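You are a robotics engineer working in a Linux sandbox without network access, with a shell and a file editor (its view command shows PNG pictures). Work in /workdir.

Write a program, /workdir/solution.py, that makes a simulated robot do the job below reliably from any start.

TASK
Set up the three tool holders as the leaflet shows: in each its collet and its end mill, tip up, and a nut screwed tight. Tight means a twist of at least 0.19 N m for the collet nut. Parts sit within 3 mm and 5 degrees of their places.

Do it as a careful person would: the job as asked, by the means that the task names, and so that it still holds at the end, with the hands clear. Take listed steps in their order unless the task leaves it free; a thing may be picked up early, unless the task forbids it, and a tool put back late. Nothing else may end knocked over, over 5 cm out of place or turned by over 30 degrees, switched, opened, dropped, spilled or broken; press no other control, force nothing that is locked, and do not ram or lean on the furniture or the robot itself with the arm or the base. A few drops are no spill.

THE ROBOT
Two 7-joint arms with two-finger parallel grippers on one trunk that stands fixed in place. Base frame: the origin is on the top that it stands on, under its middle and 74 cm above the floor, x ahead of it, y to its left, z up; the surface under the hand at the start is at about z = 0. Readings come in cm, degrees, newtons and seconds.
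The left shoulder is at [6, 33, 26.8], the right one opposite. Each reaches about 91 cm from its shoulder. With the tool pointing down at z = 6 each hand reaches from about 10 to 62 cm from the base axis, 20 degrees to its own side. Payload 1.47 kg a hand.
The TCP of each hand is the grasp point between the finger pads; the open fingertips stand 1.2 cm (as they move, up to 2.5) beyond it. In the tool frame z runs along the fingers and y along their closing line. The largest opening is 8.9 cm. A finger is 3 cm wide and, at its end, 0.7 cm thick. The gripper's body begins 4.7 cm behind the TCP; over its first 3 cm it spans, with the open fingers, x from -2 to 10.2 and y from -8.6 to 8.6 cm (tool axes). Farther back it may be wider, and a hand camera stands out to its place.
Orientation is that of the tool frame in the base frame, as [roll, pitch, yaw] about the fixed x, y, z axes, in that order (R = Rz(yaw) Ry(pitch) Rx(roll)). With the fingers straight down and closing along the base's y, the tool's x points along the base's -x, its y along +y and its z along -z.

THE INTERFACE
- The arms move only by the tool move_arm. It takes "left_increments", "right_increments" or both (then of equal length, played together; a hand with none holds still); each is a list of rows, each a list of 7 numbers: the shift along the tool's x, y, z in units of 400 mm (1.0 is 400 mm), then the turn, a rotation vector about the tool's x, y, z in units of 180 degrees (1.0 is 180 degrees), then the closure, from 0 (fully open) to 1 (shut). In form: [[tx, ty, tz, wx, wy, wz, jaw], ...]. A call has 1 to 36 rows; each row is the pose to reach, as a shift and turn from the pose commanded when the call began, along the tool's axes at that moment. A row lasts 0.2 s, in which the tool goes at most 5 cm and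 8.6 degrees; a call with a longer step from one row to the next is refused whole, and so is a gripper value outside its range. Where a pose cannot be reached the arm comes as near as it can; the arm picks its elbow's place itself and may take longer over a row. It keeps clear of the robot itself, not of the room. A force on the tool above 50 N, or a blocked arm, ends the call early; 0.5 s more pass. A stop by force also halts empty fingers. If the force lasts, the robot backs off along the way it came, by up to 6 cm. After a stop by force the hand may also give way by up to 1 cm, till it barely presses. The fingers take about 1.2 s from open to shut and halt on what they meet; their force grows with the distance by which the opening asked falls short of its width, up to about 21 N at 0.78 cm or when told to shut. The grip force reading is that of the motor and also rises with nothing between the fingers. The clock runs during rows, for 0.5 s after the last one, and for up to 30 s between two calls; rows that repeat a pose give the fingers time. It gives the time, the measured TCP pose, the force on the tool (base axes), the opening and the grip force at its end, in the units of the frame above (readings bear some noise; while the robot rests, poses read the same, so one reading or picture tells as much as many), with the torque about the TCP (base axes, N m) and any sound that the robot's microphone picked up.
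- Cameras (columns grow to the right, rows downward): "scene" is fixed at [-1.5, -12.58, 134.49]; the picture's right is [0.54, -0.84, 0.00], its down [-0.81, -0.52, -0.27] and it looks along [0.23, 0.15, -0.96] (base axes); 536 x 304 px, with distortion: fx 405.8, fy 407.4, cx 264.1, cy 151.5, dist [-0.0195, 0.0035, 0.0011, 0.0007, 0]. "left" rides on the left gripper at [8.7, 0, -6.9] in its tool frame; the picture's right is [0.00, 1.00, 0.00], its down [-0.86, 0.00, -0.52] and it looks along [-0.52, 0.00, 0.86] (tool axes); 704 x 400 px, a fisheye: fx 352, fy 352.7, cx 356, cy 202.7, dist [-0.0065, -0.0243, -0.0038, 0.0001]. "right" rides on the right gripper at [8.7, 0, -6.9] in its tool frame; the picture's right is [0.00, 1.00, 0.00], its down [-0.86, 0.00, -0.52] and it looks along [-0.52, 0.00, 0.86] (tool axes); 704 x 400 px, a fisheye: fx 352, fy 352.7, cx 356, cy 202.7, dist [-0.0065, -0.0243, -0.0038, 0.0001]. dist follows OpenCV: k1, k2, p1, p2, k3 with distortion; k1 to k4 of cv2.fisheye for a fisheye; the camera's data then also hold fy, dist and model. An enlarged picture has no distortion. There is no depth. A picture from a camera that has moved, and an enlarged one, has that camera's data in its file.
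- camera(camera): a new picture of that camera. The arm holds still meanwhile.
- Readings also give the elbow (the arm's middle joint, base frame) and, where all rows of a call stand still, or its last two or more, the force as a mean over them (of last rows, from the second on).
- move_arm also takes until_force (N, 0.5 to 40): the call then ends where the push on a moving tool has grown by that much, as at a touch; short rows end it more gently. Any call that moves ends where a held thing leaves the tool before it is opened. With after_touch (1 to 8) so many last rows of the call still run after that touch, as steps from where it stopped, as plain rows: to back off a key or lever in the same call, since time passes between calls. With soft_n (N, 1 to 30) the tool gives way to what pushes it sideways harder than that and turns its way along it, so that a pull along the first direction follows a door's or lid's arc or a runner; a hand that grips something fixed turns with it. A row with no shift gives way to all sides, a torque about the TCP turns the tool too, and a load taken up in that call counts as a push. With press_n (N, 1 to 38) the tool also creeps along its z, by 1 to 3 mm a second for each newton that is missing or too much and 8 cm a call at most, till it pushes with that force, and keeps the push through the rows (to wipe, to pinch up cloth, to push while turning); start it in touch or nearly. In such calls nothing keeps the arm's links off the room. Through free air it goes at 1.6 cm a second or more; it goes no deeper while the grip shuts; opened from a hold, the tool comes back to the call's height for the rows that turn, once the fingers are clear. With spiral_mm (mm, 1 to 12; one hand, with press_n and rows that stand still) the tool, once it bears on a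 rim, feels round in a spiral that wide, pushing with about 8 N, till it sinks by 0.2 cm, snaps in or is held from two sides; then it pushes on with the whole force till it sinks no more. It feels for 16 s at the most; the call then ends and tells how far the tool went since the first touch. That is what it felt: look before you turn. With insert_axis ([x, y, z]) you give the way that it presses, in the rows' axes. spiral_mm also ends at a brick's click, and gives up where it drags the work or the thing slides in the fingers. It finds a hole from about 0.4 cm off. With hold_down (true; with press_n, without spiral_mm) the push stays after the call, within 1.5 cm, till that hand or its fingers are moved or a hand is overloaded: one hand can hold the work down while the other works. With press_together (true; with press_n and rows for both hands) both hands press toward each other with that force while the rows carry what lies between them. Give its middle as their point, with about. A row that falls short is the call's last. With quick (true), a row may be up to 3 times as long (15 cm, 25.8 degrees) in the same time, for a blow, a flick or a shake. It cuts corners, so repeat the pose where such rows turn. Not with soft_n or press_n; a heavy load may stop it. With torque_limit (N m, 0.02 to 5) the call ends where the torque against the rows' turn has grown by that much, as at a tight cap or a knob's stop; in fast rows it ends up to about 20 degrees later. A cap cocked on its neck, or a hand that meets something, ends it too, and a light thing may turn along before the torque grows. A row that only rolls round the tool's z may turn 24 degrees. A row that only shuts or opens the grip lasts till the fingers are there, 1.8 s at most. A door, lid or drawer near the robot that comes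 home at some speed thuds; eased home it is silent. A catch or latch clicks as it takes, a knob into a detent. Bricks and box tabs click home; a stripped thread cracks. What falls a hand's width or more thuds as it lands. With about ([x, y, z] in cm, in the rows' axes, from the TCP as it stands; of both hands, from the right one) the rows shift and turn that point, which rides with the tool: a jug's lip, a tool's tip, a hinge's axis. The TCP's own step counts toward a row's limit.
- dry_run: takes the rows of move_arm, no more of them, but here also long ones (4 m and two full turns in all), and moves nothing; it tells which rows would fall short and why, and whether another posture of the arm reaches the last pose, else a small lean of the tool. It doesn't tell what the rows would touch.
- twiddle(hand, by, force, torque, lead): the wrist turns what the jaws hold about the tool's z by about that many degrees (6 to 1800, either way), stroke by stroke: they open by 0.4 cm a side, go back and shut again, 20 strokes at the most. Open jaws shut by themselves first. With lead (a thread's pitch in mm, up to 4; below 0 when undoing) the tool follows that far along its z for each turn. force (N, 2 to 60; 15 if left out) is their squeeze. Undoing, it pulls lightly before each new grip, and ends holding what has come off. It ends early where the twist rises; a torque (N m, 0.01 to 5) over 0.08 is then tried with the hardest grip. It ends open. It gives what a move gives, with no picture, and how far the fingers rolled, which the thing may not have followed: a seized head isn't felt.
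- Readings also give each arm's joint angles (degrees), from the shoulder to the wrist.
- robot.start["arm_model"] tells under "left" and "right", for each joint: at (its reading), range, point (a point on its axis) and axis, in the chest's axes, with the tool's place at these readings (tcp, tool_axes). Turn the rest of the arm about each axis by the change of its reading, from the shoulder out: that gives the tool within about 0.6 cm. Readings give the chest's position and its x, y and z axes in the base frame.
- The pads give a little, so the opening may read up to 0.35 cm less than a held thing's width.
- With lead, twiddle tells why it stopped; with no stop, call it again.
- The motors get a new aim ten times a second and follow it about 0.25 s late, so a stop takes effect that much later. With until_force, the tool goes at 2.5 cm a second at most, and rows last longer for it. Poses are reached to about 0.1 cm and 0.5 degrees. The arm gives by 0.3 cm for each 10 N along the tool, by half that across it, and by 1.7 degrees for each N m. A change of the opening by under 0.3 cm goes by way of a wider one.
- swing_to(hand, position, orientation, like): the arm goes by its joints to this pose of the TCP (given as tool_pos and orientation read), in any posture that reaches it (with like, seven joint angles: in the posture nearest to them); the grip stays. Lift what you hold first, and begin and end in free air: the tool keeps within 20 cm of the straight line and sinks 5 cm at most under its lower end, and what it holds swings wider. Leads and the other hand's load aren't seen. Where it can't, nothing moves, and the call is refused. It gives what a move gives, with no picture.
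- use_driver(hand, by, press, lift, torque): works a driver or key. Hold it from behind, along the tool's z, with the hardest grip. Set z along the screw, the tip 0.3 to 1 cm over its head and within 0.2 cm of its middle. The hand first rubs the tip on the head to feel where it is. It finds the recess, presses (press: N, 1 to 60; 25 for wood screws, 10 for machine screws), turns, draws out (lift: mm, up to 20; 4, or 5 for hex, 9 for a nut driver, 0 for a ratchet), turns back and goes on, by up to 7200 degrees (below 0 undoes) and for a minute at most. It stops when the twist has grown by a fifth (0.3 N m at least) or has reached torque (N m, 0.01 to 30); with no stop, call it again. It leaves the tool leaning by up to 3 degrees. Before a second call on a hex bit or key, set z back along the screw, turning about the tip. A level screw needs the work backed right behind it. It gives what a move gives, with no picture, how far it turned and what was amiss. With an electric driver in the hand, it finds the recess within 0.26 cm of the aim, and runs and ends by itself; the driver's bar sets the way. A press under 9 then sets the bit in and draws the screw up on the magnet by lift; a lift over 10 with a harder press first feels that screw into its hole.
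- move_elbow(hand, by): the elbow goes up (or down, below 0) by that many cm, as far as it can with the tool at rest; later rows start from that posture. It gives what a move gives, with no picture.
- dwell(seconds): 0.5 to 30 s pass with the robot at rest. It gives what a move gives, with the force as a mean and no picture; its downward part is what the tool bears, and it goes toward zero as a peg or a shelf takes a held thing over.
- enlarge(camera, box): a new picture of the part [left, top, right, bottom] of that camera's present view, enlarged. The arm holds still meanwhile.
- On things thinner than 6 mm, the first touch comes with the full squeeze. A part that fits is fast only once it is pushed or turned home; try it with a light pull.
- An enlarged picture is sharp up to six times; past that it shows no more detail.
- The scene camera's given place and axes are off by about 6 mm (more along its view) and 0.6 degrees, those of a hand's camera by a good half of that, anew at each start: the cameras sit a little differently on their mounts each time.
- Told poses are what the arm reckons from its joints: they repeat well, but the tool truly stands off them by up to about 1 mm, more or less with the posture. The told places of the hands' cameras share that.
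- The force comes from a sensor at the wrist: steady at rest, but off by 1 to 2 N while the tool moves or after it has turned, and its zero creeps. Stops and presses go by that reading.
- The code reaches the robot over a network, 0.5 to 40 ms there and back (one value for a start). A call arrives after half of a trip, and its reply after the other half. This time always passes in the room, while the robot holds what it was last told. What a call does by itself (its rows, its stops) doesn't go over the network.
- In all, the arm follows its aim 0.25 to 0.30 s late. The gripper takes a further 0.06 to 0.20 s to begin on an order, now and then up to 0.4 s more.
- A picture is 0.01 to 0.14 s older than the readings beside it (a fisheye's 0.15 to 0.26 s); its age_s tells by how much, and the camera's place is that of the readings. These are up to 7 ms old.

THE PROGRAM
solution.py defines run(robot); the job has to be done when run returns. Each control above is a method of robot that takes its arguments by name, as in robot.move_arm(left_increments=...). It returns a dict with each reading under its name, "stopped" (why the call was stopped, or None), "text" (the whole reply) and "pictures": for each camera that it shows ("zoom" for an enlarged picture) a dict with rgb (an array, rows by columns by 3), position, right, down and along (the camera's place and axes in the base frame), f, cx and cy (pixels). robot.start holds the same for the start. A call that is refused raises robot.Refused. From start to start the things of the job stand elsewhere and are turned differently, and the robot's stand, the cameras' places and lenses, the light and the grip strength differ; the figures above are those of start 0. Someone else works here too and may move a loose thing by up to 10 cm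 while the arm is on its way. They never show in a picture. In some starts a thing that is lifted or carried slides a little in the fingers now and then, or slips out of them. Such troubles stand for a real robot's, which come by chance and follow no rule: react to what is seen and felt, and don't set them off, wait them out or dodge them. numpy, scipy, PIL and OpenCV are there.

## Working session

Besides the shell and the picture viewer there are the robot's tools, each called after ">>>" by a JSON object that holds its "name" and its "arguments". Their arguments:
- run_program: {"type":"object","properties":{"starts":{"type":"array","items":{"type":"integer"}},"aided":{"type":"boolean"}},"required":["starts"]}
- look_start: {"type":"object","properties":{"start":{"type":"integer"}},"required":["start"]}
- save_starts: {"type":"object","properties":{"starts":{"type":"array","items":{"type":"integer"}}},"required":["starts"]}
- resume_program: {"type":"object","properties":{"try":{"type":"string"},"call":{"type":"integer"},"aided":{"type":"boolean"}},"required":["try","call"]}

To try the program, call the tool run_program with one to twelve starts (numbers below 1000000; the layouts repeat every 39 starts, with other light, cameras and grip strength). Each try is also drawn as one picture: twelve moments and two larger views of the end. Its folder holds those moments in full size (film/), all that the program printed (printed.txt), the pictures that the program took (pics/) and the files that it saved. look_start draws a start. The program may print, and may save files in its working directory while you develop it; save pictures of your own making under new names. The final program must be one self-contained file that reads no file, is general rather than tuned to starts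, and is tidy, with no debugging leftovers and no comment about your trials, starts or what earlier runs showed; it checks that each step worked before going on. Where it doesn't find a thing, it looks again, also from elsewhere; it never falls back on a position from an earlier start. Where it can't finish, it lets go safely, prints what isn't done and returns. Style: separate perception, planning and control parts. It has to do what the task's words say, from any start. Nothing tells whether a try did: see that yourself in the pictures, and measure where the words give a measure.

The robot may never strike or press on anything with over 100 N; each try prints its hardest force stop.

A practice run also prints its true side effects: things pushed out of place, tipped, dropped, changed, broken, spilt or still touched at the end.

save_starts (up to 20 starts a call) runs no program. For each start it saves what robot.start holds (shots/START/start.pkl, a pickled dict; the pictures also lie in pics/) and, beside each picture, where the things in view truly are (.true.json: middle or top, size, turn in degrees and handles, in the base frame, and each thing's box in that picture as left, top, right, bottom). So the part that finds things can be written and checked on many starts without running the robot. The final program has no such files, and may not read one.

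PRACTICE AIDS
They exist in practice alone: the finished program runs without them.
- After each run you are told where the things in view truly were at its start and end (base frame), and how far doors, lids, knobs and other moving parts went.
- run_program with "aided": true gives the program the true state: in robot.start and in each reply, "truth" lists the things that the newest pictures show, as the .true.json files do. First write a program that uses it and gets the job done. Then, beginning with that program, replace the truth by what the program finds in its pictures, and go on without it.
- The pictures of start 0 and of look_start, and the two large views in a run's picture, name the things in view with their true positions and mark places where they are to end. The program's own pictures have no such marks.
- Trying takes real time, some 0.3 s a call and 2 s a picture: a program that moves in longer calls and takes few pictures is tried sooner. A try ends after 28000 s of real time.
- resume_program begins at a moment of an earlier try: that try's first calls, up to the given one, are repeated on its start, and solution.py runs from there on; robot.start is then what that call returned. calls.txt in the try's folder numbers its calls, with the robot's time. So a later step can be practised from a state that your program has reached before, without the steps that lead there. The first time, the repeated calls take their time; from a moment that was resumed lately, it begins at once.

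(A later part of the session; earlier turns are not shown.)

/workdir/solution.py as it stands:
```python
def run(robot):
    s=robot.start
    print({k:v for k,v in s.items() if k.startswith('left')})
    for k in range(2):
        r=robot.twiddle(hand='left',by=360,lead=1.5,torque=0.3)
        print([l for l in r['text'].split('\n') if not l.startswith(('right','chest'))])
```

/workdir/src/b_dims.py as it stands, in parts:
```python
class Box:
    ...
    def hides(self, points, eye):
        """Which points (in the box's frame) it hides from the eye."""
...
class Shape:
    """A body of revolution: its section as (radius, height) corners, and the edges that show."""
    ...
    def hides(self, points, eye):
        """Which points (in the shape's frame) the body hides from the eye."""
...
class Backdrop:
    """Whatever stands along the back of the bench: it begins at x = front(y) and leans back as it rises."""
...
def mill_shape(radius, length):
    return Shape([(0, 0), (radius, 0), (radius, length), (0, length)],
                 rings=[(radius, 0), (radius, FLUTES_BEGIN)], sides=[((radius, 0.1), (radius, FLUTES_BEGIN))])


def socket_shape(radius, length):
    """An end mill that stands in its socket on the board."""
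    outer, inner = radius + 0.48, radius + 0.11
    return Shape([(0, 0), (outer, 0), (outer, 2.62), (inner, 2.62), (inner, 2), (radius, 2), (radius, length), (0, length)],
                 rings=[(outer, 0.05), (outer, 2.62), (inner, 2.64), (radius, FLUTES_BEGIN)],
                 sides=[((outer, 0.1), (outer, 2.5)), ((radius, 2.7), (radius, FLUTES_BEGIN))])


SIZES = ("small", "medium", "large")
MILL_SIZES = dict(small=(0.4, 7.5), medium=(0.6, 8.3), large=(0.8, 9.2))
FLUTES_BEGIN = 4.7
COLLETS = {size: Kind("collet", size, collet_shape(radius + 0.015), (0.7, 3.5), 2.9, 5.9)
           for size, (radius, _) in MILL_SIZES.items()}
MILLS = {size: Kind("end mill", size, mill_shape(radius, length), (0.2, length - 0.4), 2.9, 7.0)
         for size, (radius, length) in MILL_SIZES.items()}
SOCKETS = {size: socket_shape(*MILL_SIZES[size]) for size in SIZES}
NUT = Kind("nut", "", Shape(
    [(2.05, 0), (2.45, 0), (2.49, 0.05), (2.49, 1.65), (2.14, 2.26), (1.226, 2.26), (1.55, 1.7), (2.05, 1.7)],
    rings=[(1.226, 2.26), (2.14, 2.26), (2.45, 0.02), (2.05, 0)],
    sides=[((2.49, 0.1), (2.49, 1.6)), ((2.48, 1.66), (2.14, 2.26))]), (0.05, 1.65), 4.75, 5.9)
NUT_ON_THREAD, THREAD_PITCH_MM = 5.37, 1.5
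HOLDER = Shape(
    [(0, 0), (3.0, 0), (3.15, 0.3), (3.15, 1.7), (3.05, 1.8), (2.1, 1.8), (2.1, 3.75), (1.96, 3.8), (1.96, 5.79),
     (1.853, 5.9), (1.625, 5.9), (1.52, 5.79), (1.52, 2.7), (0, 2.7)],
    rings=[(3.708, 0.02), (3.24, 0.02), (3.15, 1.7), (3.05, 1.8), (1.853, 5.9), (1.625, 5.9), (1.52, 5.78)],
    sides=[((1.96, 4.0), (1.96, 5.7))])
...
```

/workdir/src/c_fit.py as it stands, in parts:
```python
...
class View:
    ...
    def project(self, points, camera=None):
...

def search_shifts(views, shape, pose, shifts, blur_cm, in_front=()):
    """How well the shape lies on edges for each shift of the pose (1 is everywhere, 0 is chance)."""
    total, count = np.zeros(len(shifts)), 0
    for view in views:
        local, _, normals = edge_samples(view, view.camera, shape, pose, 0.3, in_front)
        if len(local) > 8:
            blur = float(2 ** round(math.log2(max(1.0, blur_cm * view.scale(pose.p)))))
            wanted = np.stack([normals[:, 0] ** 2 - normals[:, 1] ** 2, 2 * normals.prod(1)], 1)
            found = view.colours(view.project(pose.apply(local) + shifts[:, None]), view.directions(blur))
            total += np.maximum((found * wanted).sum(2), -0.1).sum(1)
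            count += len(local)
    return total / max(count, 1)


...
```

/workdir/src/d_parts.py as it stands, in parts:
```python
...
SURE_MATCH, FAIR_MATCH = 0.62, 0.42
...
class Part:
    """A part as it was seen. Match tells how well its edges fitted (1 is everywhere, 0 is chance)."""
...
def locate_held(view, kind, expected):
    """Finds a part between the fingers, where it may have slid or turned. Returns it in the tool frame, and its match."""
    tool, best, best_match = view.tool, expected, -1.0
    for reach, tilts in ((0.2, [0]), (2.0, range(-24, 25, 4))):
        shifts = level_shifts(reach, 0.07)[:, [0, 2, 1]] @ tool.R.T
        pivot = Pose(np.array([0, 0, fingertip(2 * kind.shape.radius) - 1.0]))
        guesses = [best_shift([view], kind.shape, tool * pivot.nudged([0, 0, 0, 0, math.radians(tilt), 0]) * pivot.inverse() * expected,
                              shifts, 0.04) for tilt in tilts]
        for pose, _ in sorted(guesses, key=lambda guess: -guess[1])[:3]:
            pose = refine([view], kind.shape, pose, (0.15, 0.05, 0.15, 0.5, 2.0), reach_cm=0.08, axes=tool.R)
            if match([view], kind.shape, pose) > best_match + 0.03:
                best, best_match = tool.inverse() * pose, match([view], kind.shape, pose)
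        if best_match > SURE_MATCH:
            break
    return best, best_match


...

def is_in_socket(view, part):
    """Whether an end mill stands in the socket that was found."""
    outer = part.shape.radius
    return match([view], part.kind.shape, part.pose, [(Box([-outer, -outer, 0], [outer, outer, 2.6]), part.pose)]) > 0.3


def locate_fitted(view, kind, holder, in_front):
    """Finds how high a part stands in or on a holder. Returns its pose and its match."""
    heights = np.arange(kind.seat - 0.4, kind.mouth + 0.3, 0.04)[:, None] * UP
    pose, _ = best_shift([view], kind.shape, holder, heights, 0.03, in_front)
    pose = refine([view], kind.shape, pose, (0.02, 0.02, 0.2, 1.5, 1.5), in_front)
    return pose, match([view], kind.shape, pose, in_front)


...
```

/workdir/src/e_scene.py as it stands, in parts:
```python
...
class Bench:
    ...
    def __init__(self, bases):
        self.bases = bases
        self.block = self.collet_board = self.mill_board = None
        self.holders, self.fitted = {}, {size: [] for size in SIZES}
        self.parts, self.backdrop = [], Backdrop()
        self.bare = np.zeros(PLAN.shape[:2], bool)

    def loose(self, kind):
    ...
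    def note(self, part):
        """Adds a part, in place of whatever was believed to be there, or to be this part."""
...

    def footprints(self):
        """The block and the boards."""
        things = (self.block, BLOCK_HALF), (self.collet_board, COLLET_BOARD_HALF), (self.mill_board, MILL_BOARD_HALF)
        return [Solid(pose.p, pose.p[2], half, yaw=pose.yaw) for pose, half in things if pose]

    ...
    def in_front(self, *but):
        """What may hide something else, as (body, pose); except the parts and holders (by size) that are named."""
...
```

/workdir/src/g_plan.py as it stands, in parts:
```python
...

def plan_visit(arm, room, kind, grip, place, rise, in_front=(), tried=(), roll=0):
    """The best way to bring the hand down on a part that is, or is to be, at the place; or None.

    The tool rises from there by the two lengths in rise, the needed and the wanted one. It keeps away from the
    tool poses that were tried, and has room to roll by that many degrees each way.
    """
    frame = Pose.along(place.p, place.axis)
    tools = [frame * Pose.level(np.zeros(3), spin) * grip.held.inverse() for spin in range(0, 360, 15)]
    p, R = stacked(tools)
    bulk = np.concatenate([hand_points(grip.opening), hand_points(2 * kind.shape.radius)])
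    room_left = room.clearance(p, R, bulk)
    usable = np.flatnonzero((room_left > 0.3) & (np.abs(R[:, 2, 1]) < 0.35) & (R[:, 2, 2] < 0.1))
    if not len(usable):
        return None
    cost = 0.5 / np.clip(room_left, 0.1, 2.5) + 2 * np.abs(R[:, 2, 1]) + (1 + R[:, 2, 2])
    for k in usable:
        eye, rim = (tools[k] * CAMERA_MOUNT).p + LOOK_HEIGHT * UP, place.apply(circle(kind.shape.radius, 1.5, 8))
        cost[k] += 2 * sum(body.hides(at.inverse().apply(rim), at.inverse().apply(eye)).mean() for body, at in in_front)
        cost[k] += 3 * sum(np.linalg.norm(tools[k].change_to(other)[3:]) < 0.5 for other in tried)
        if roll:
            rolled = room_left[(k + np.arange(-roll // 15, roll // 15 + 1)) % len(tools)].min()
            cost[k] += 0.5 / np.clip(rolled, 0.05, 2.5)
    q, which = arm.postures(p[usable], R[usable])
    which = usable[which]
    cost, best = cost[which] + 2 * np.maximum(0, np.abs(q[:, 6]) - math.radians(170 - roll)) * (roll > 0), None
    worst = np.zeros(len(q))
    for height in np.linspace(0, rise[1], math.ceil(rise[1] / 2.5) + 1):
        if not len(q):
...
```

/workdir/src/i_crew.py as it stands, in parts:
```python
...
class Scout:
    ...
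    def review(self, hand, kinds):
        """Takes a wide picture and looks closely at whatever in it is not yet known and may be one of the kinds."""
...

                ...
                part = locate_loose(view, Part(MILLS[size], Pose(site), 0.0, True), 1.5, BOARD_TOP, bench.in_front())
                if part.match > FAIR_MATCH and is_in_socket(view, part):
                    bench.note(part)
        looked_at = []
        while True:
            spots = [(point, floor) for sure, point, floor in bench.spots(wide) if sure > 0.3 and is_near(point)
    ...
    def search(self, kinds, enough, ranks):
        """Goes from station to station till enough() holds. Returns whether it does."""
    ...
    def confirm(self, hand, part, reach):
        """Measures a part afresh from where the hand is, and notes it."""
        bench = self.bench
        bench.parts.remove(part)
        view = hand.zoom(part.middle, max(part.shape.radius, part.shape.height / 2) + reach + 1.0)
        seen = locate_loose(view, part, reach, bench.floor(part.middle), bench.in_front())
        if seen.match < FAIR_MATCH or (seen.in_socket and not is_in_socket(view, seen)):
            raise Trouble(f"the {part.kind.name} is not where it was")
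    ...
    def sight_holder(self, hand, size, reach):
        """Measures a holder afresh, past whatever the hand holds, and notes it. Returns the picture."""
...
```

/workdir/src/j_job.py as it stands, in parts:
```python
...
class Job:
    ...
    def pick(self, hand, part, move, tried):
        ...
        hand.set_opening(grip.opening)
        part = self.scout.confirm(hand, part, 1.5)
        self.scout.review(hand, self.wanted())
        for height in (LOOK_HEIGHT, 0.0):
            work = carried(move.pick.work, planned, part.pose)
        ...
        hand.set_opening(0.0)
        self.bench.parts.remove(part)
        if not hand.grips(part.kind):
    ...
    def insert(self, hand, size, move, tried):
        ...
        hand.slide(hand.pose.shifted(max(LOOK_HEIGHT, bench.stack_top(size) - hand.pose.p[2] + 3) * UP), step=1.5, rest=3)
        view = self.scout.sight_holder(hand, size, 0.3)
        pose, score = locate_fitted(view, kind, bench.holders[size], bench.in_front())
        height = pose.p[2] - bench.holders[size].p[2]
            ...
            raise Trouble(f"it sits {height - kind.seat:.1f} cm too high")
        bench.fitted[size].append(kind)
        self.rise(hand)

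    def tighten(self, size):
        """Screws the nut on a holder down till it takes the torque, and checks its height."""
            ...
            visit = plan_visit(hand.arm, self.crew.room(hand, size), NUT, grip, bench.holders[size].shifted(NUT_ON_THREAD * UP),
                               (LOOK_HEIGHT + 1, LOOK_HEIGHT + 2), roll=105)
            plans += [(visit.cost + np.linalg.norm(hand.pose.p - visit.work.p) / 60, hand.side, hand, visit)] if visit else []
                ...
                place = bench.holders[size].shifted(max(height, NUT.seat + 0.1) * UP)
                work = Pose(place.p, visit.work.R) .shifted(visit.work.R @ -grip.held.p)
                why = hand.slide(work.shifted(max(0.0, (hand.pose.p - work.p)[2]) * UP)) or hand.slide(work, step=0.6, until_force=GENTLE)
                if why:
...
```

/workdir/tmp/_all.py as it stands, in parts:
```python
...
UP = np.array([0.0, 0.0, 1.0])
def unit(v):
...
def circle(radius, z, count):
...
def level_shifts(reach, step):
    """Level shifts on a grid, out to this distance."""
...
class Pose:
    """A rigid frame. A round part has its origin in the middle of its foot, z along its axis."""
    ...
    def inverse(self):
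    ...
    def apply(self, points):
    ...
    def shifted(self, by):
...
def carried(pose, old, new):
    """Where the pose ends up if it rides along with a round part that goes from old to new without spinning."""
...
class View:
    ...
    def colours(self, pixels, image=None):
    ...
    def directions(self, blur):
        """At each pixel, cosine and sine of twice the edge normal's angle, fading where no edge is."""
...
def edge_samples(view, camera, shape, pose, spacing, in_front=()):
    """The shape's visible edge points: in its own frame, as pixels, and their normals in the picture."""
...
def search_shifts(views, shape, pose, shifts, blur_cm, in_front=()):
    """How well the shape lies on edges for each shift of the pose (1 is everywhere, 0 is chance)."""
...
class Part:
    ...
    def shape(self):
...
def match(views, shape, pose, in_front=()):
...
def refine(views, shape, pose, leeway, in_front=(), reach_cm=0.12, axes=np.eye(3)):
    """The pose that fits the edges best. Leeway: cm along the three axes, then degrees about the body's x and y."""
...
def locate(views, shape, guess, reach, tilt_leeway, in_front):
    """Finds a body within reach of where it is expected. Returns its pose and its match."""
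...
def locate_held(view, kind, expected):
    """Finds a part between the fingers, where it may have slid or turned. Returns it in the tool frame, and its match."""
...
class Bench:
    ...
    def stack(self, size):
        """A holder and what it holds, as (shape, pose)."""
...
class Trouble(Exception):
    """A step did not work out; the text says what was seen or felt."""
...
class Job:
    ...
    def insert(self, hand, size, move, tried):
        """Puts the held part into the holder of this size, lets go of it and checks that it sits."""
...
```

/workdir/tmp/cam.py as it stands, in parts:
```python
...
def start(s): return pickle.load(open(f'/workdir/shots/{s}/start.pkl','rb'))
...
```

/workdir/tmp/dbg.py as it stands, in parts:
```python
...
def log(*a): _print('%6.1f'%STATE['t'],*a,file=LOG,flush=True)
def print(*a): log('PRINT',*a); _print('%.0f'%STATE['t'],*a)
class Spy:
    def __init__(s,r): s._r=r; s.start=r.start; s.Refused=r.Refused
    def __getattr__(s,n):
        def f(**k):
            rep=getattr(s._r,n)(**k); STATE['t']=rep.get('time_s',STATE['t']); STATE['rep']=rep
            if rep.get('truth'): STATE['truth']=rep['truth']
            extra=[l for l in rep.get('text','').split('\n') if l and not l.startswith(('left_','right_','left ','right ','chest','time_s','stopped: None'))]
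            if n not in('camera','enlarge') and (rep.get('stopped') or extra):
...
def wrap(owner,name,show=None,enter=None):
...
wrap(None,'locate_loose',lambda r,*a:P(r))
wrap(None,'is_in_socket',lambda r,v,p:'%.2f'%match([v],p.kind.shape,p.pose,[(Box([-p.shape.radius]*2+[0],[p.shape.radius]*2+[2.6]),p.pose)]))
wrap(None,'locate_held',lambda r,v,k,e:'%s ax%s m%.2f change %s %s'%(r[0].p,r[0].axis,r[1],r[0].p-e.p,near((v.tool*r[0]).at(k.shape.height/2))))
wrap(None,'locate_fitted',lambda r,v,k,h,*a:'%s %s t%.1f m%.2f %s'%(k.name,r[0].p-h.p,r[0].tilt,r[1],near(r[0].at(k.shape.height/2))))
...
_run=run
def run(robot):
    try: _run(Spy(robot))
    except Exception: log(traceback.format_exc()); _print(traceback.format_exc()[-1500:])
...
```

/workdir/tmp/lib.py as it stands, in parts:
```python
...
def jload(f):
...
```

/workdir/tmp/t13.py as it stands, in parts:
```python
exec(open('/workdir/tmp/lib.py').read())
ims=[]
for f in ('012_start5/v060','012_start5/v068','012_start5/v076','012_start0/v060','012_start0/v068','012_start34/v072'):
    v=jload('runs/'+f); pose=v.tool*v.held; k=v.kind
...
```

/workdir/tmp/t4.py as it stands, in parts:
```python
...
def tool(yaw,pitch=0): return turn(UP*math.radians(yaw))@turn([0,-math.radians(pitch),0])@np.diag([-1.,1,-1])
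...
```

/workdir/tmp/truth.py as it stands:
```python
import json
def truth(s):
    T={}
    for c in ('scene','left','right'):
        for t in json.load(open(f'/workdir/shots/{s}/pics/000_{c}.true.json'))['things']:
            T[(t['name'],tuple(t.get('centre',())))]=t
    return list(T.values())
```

View /workdir/tmp/a.png

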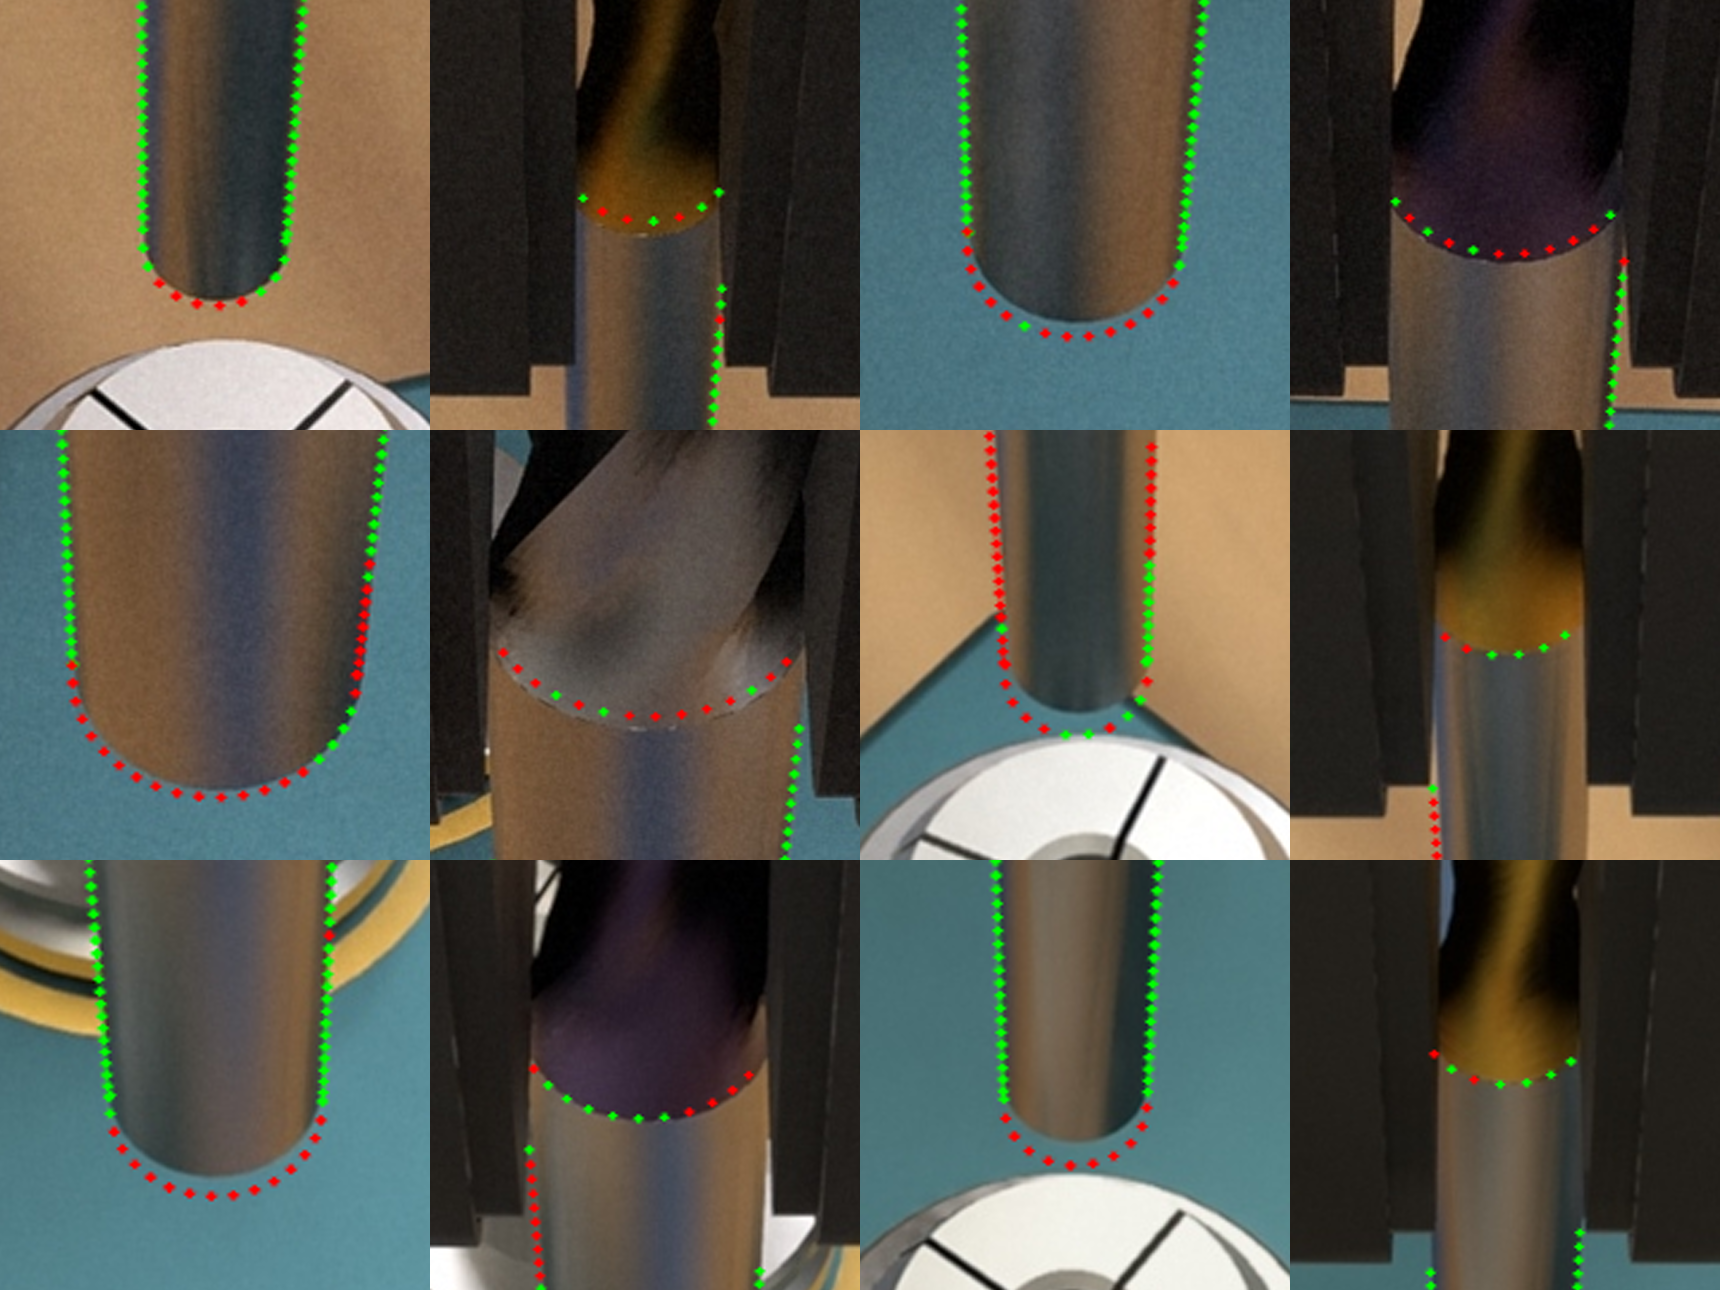

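```bash
cd /workdir && python - <<'EOF'
def sub(f,a,b,n=1):
    s=open(f).read(); assert a in s,(f,a); open(f,'w').write(s.replace(a,b,n))
sub('src/b_dims.py','''    return Shape([(0, 0), (radius, 0), (radius, length), (0, length)],
                 rings=[(radius, 0), (radius, FLUTES_BEGIN)], sides=[((radius, 0.1), (radius, FLUTES_BEGIN))])
''','''    return Shape([(0, 0), (radius - 0.15, 0), (radius, 0.2), (radius, length), (0, length)],
                 rings=[(radius, 0.2), (radius, FLUTES_BEGIN)], sides=[((radius, 0.3), (radius, FLUTES_BEGIN))])


def flutes_shape(radius, length):
    """The rough outline of an end mill's upper part."""
    return Shape([(0, 4.2), (radius, 4.2), (radius, length), (0, length)],
                 rings=[], sides=[((radius * 0.92, 4.4), (radius * 0.92, length - 0.2))])
''')
sub('src/b_dims.py','''SOCKETS = {''','''FLUTES = {size: flutes_shape(*MILL_SIZES[size]) for size in SIZES}
SOCKETS = {''')
EOF
cat > tmp/t14.py <<'EOF'
exec(open('/workdir/tmp/lib.py').read())
for f in ('012_start5/v060','012_start5/v068','012_start5/v076','012_start0/v060','012_start0/v068','012_start34/v072'):
    v=jload('runs/'+f); k=v.kind
    h,m=locate_held(v,k,v.held); print(f,k.name,h.p-v.held.p,h.axis,m,end=' | ')
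    p=refine([v],k.shape,v.tool*v.held,(0.005,.05,.3,.5,2),reach_cm=.08,axes=v.tool.R); h=v.tool.inverse()*p; print(h.p-v.held.p,h.axis,match([v],k.shape,p))
for f,size,H in (('5/v064','small',(22.01,-3.9)),('5/v072','medium',(15.67,6.88)),('5/v082','large',(26.96,12.36)),('0/v064','small',(24.97,-.51)),('0/v074','medium',(30.3,10.85)),('34/v076','small',(41.75,-11.6)),('5/v094','small',(22,-4.01)),('5/v105','medium',(15.67,6.75)),
    ('5/v040','small',(22.02,-4.05)),('5/v048','medium',(15.65,6.78)),('5/v056','large',(26.92,12.24)),('0/v040','small',(25.07,-.5)),('0/v048','medium',(30.4,10.85)),('0/v056','large',(41.3,4.6)),('34/v042','small',(41.78,-11.54)),('34/v055','medium',(30.35,-6.42)),('34/v068','large',(36.37,4.57))):
    v=jload('runs/012_start'+f); H,m=locate([v],HOLDER,Pose(np.array([*H,7.4])),.3,.1,[(COLLETS[size].shape,Pose(np.array([*H,10.3])))])
    p=H.shifted(2.9*UP); r=MILL_SIZES[size][0]
    far=Shape(COLLETS[size].shape.section,[(r+.115,4.1),(1.2,4.1)],[])
    l,px,n=edge_samples(v,v.camera,far,p,.08); hid=MILLS[size].shape.hides(l,p.inverse().apply(v.camera.p)); hid&=Shape([(0,0),(r*.7,0),(r*.7,7),(0,7)],[],[]).hides(l,p.inverse().apply(v.camera.p))
    w=np.stack([n[:,0]**2-n[:,1]**2,2*n.prod(1)],1); sc=(v.colours(px,v.directions(1.0))*w).sum(1)
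    print(f,size,'%.2f'%m,['%.2f'%search_shifts([v],FLUTES[size],p,np.zeros((1,3)),b)[0] for b in (0,.04,.08,.15)],'hidden edges %.2f %d'%(sc[hid].mean(),hid.sum()))
EOF
python tmp/t14.py
```

```text
012_start5/v060 small end mill [ 0.07 -0.    0.02] [-0.  0. -1.] 0.8639302348006505 | [ 0.02 -0.    0.11] [-0.01 -0.   -1.  ] 0.8651285096529779
012_start5/v068 medium end mill [-0.05 -0.01  0.13] [-0.  0. -1.] 0.9329218747136997 | [-0.01 -0.01  0.06] [ 0.  0. -1.] 0.9317433968486034
012_start5/v076 large end mill [ 0.06 -0.02  0.02] [ 0.  0. -1.] 0.8335171898191682 | [ 0.02 -0.02  0.09] [-0.  0. -1.] 0.8204194992601836
012_start0/v060 small end mill [-0.07 -0.02  0.07] [-0. -0. -1.] 0.8829237351600048 | [-0.02 -0.02 -0.02] [ 0.  0. -1.] 0.8798664587128457
012_start0/v068 medium end mill [-0.07  0.    0.1 ] [-0. -0. -1.] 0.7912384678649752 | [-0.02  0.    0.01] [ 0. -0. -1.] 0.7651444462209025
012_start34/v072 small end mill [-0.07 -0.    0.06] [-0. -0. -1.] 0.9227623887794529 | [-0.02 -0.   -0.03] [ 0. -0. -1.] 0.9278067033251342
5/v064 small 0.89 ['0.00', '0.00', '0.00', '0.00'] hidden edges -0.32 16
5/v072 medium 0.80 ['0.00', '0.00', '0.00', '0.00'] hidden edges -0.05 24
5/v082 large 0.86 ['0.00', '0.00', '0.00', '0.00'] hidden edges -0.07 32
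0/v064 small 0.87 ['0.00', '0.00', '0.00', '0.00'] hidden edges -0.19 14
0/v074 medium 0.84 ['0.00', '0.00', '0.00', '0.00'] hidden edges -0.19 24
34/v076 small 0.90 ['0.00', '0.00', '0.00', '0.00'] hidden edges -0.26 15
5/v094 small 0.58 ['0.00', '0.00', '0.00', '0.00'] hidden edges -0.12 16
5/v105 medium 0.52 ['0.00', '0.00', '0.00', '0.00'] hidden edges -0.23 24
5/v040 small 0.88 ['0.00', '0.00', '0.00', '0.00'] hidden edges 0.79 16
5/v048 medium 0.82 ['0.00', '0.00', '0.00', '0.00'] hidden edges 0.83 24
5/v056 large 0.88 ['0.00', '0.00', '0.00', '0.00'] hidden edges 0.91 32
0/v040 small 0.86 ['0.00', '0.00', '0.00', '0.00'] hidden edges 0.67 16
0/v048 medium 0.82 ['0.00', '0.00', '0.00', '0.00'] hidden edges 0.94 24
0/v056 large 0.87 ['0.00', '0.00', '0.00', '0.00'] hidden edges 0.85 32
34/v042 small 0.88 ['0.00', '0.00', '0.00', '0.00'] hidden edges 0.87 14
34/v055 medium 0.83 ['0.00', '0.00', '0.00', '0.00'] hidden edges 0.87 24
34/v068 large 0.89 ['0.00', '0.00', '0.00', '0.00'] hidden edges 0.78 32
```

```bash
cd /workdir && python - <<'EOF'
def sub(f,a,b,n=1):
    s=open(f).read(); assert a in s,(f,a); open(f,'w').write(s.replace(a,b,n))
def cut(f,a,b,new=''):
    s=open(f).read(); i=s.index(a); j=s.index(b,i); open(f,'w').write(s[:i]+new+s[j:])
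cut('src/b_dims.py','def flutes_shape','def socket_shape')
sub('src/b_dims.py','''FLUTES = {size: flutes_shape(*MILL_SIZES[size]) for size in SIZES}
''','')
cut('src/d_parts.py','def is_in_socket','def locate_fitted','''def has_mill(view, size, mouth):
    """Whether an end mill stands in a collet or socket with this mouth: it then hides the far side of the bore's edge."""
    radius = MILL_SIZES[size][0]
    rim = circle(radius + 0.11, 0, 120)
    away = unit(mouth.inverse().apply(view.camera.p) * [-1, -1, 0])
    rim = rim[rim @ away > math.sqrt((radius + 0.11) ** 2 - (0.7 * radius) ** 2)]
    pixels = view.project(mouth.apply(rim))
    normals = unit(view.project(mouth.apply(rim + 0.01 * np.cross(UP, rim))) - pixels)[:, ::-1] * [1, -1]
    return on_edges(view, pixels, normals, 1.0).mean() < 0.35


''')
sub('src/c_fit.py','''def search_shifts(''','''def on_edges(view, pixels, normals, blur):
    """For each pixel, 1 where an edge with that normal runs through it, 0 where none does, below 0 where one crosses."""
    wanted = np.stack([normals[:, 0] ** 2 - normals[:, 1] ** 2, 2 * normals.prod(1)], 1)
    return (view.colours(pixels, view.directions(blur)) * wanted).sum(-1)


def search_shifts(''')
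cut('src/c_fit.py','''            wanted = np.stack([normals[:, 0] ** 2 - normals[:, 1] ** 2, 2 * normals.prod(1)], 1)
            found''','            count +=','''            pixels = view.project(pose.apply(local) + shifts[:, None])
            total += np.maximum(on_edges(view, pixels, normals, blur), -0.1).sum(1)
''')
sub('src/d_parts.py','''            pose = refine([view], kind.shape, pose, (0.15, 0.05, 0.15, 0.5, 2.0), reach_cm=0.08, axes=tool.R)''','''            pose = refine([view], kind.shape, pose, (across, 0.05, 0.3, 0.5, 2.0), reach_cm=0.08, axes=tool.R)''')
sub('src/d_parts.py','''    tool, best, best_match = view.tool, expected, -1.0
    for reach, tilts in ((0.2, [0]), (2.0, range(-24, 25, 4))):
        shifts = level_shifts(reach, 0.07)[:, [0, 2, 1]] @ tool.R.T
''','''    tool, best, best_match = view.tool, expected, -1.0
    across = 0.005 if kind.sort == "end mill" else 0.15   # an end mill is too thin to show its distance
    for reach, tilts in ((0.2, [0]), (2.0, range(-24, 25, 4))):
        shifts = level_shifts(reach, 0.07)[:, [0, 2, 1]]
        shifts = (shifts[shifts[:, 0] == 0] if kind.sort == "end mill" else shifts) @ tool.R.T
''')
# planner: no roll
sub('src/g_plan.py',', tried=(), roll=0):',', tried=()):')
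sub('src/g_plan.py','''It keeps away from the
    tool poses that were tried, and has room to roll by that many degrees each way.''','''It keeps away from the
    tool poses that were tried.''')
cut('src/g_plan.py','        if roll:','    q, which = arm.postures')
sub('src/g_plan.py','''    cost, best = cost[which] + 2 * np.maximum(0, np.abs(q[:, 6]) - math.radians(170 - roll)) * (roll > 0), None
    worst = np.zeros(len(q))''','''    cost, worst, best = cost[which], np.zeros(len(q)), None''')
sub('src/j_job.py',', roll=105)',')')
sub('src/j_job.py','''                work = Pose(place.p, visit.work.R) .shifted(visit.work.R @ -grip.held.p)
''','''                work = carried(hand.pose, hand.pose * grip.held, place)
''')
# bench
sub('src/e_scene.py','''        self.parts, self.backdrop = [], Backdrop()
''','''        self.parts, self.out_of_socket, self.backdrop = [], set(), Backdrop()
''')
sub('src/e_scene.py','''    def footprints(self):''','''    def forget(self, part):
        self.parts = [old for old in self.parts if old is not part]

    def footprints(self):''')
sub('src/i_crew.py','bench.parts.remove(part)','bench.forget(part)')
sub('src/j_job.py','self.bench.parts.remove(part)','self.bench.forget(part)')
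sub('src/i_crew.py','''                if part.match > FAIR_MATCH and is_in_socket(view, part):
                    bench.note(part)
        looked_at = []
        while True:''','''                if part.match > FAIR_MATCH and has_mill(view, size, part.pose.shifted(SOCKET_HEIGHT * UP)):
                    bench.note(part)
                elif part.match > FAIR_MATCH:
                    bench.out_of_socket.add(MILLS[size])
        kinds = [kind for kind in dict.fromkeys(kinds) if kind.sort != "end mill"
                 or (not bench.loose(kind) and (kind in bench.out_of_socket or not bench.mill_board))]
        looked_at = []
        while kinds:''')
sub('src/i_crew.py','''(seen.in_socket and not is_in_socket(view, seen))''','''(seen.in_socket and not has_mill(view, part.kind.size, seen.pose.shifted(SOCKET_HEIGHT * UP)))''')
sub('src/b_dims.py','FLUTES_BEGIN = 4.7','FLUTES_BEGIN, SOCKET_HEIGHT = 4.7, 2.63')
sub('src/j_job.py','''        part = self.scout.confirm(hand, part, 1.5)
        self.scout.review(hand, self.wanted())
''','''        part = self.scout.confirm(hand, part, 1.5)
        self.scout.review(hand, self.wanted())
''')
cut('src/j_job.py','''        pose, score = locate_fitted(view, kind, bench.holders[size], bench.in_front())''','''        bench.fitted[size].append(kind)''','''        self.check_seat(view, kind, size)
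''')
sub('src/j_job.py','''    def tighten(self''','''    def check_seat(self, view, kind, size):
        holder = self.bench.holders[size]
        if kind.sort == "end mill":
            if not has_mill(view, size, holder.shifted(kind.mouth * UP)):
                raise Trouble("it is not seen in the collet")
            return
        pose, score = locate_fitted(view, kind, holder, self.bench.in_front())
        proud = pose.p[2] - holder.p[2] - (NUT_ON_THREAD if kind is NUT else kind.seat)
        if score < FAIR_MATCH:
            raise Trouble("it is not seen at the holder")
        if proud > 0.22 or pose.tilt > 4:
            self.bench.note(Part(kind, pose, score))
            raise Trouble(f"it sits {proud:.1f} cm too high and leans by {pose.tilt:.0f} degrees")

    def tighten(self''')
sub('src/j_job.py','''        view = self.scout.sight_holder(hand, size, 0.3)
        self.check_seat(view, kind, size)''','''        self.check_seat(self.scout.sight_holder(hand, size, 0.3), kind, size)''')
cut('tmp/dbg.py',"wrap(None,'is_in_socket'","wrap(None,'locate_held'","""_oe=on_edges
def on_edges(*a):
    r=_oe(*a); STATE['oe']=r.mean(); return r
wrap(None,'has_mill',lambda r,*a:'%s %.2f'%(r,STATE['oe']))
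""")
EOF
cat > tmp/t15.py <<'EOF'
exec(open('/workdir/tmp/lib.py').read())
import re
_oe=on_edges
def on_edges(*a):
    global OE; r=_oe(*a); OE=r.mean(); return r
for s in (0,5,34,10):
  for l in open(f'runs/012_start{s}/log.txt'):
    m=re.search(r'locate_loose (v\d+) \S+ (\w+) end mill \[(.*?)\] t\S+ m(\S+)',l)
    if m:
        v=jload(f'runs/012_start{s}/'+m[1]); p=np.array(m[3].split(),float); p[2]=.8+2.63
        print(s,m[1],m[2],m[4],has_mill(v,m[2],Pose(p)),'%.2f'%OE,end=' | ')
for f,size,H in (('5/v064','small',(22.01,-3.9)),('5/v072','medium',(15.67,6.88)),('5/v082','large',(26.96,12.36)),('0/v064','small',(24.97,-.51)),('0/v074','medium',(30.3,10.85)),('34/v076','small',(41.75,-11.6)),
    ('5/v040','small',(22.02,-4.05)),('5/v048','medium',(15.65,6.78)),('5/v056','large',(26.92,12.24)),('0/v040','small',(25.07,-.5)),('0/v048','medium',(30.4,10.85)),('0/v056','large',(41.3,4.6)),('34/v042','small',(41.78,-11.54)),('34/v055','medium',(30.35,-6.42)),('34/v068','large',(36.37,4.57))):
    v=jload('runs/012_start'+f); H,m=locate([v],HOLDER,Pose(np.array([*H,7.4])),.3,.1,[(COLLETS[size].shape,Pose(np.array([*H,10.3])))])
    print(f,has_mill(v,size,H.shifted(7*UP)),'%.2f'%OE)
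EOF
python tmp/t15.py
```

```text
0 v029 small 0.77 True -0.02 | 0 v031 medium 0.75 True -0.14 | 0 v032 large 0.74 True -0.12 | 0 v057 small 0.80 True -0.00 | 0 v059 small 0.83 True 0.01 | 0 v065 medium 0.76 True -0.14 | 0 v067 medium 0.82 True -0.17 | 0 v077 medium 0.43 True 0.15 | 5 v029 small 0.75 True -0.04 | 5 v031 medium 0.74 True -0.04 | 5 v032 large 0.68 True -0.10 | 5 v057 small 0.76 True -0.07 | 5 v059 small 0.78 True -0.13 | 5 v065 medium 0.76 True -0.11 | 5 v067 medium 0.80 True -0.10 | 5 v073 large 0.71 True 0.07 | 5 v075 large 0.75 True -0.06 | 34 v030 small 0.78 True -0.02 | 34 v031 medium 0.81 True 0.21 | 34 v033 large 0.73 True 0.07 | 34 v069 small 0.79 True -0.15 | 34 v071 small 0.83 True -0.02 | 34 v084 small 0.58 False 0.50 | 34 v086 small 0.65 False 0.74 | 34 v089 small 0.64 False 0.85 | 34 v091 small 0.65 False 0.56 | 10 v029 small 0.74 True -0.06 | 10 v031 medium 0.73 True -0.11 | 10 v032 large 0.73 True -0.13 | 10 v057 small 0.82 True 0.07 | 5/v064 True -0.29
5/v072 True -0.11
5/v082 True -0.13
0/v064 True -0.20
0/v074 True -0.16
34/v076 True -0.35
5/v040 False 0.61
5/v048 False 0.67
5/v056 False 0.77
0/v040 False 0.61
0/v048 False 0.96
0/v056 False 0.73
34/v042 False 0.65
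34/v055 False 0.83
34/v068 False 0.73
```

```bash
cd /workdir && python - <<'EOF'
def sub(f,a,b,n=1):
    s=open(f).read(); assert a in s,(f,a); open(f,'w').write(s.replace(a,b,n))
sub('tmp/dbg.py',"            if rep.get('truth'): STATE['truth']=rep['truth']\n","""            if rep.get('truth'): STATE['truth']=rep['truth']; watch(rep)
""")
sub('tmp/dbg.py',"class Spy:","""SEEN={}
def watch(rep):
    for t in rep['truth']:
        if 'centre' not in t: continue
        c=np.array(t['centre']); old=SEEN.setdefault(t['name'],[])
        if any(np.linalg.norm(c-o)<.45 for o in old): continue
        if any(np.linalg.norm(c-rep[h+'_tool_pos'])<6 and rep[h+'_finger_force']>5 for h in('left','right')): continue
        if len(old)>=(3 if t['name']=='collet nut' else 1) and not(c[2]>12 and t.get('tilt',0)<1): log('TRUTH',t['name'],'now',c,'t',t.get('tilt'),'before',old[-3:])
        old.append(c)
class Spy:""")
sub('tmp/dbg.py',"    try: _run(Spy(robot))","    watch(robot.start) if robot.start.get('truth') else 0\n    try: _run(Spy(robot))")
EOF
cat > build.sh <<'EOF'
cd /workdir; cat src/*.py tmp/dbg.py "$@" > solution.py; (cd /tmp && python -c "import sys; sys.path.insert(0,'/workdir'); import solution"); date
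EOF
sh build.sh
```

```text
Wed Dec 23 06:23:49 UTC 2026
```

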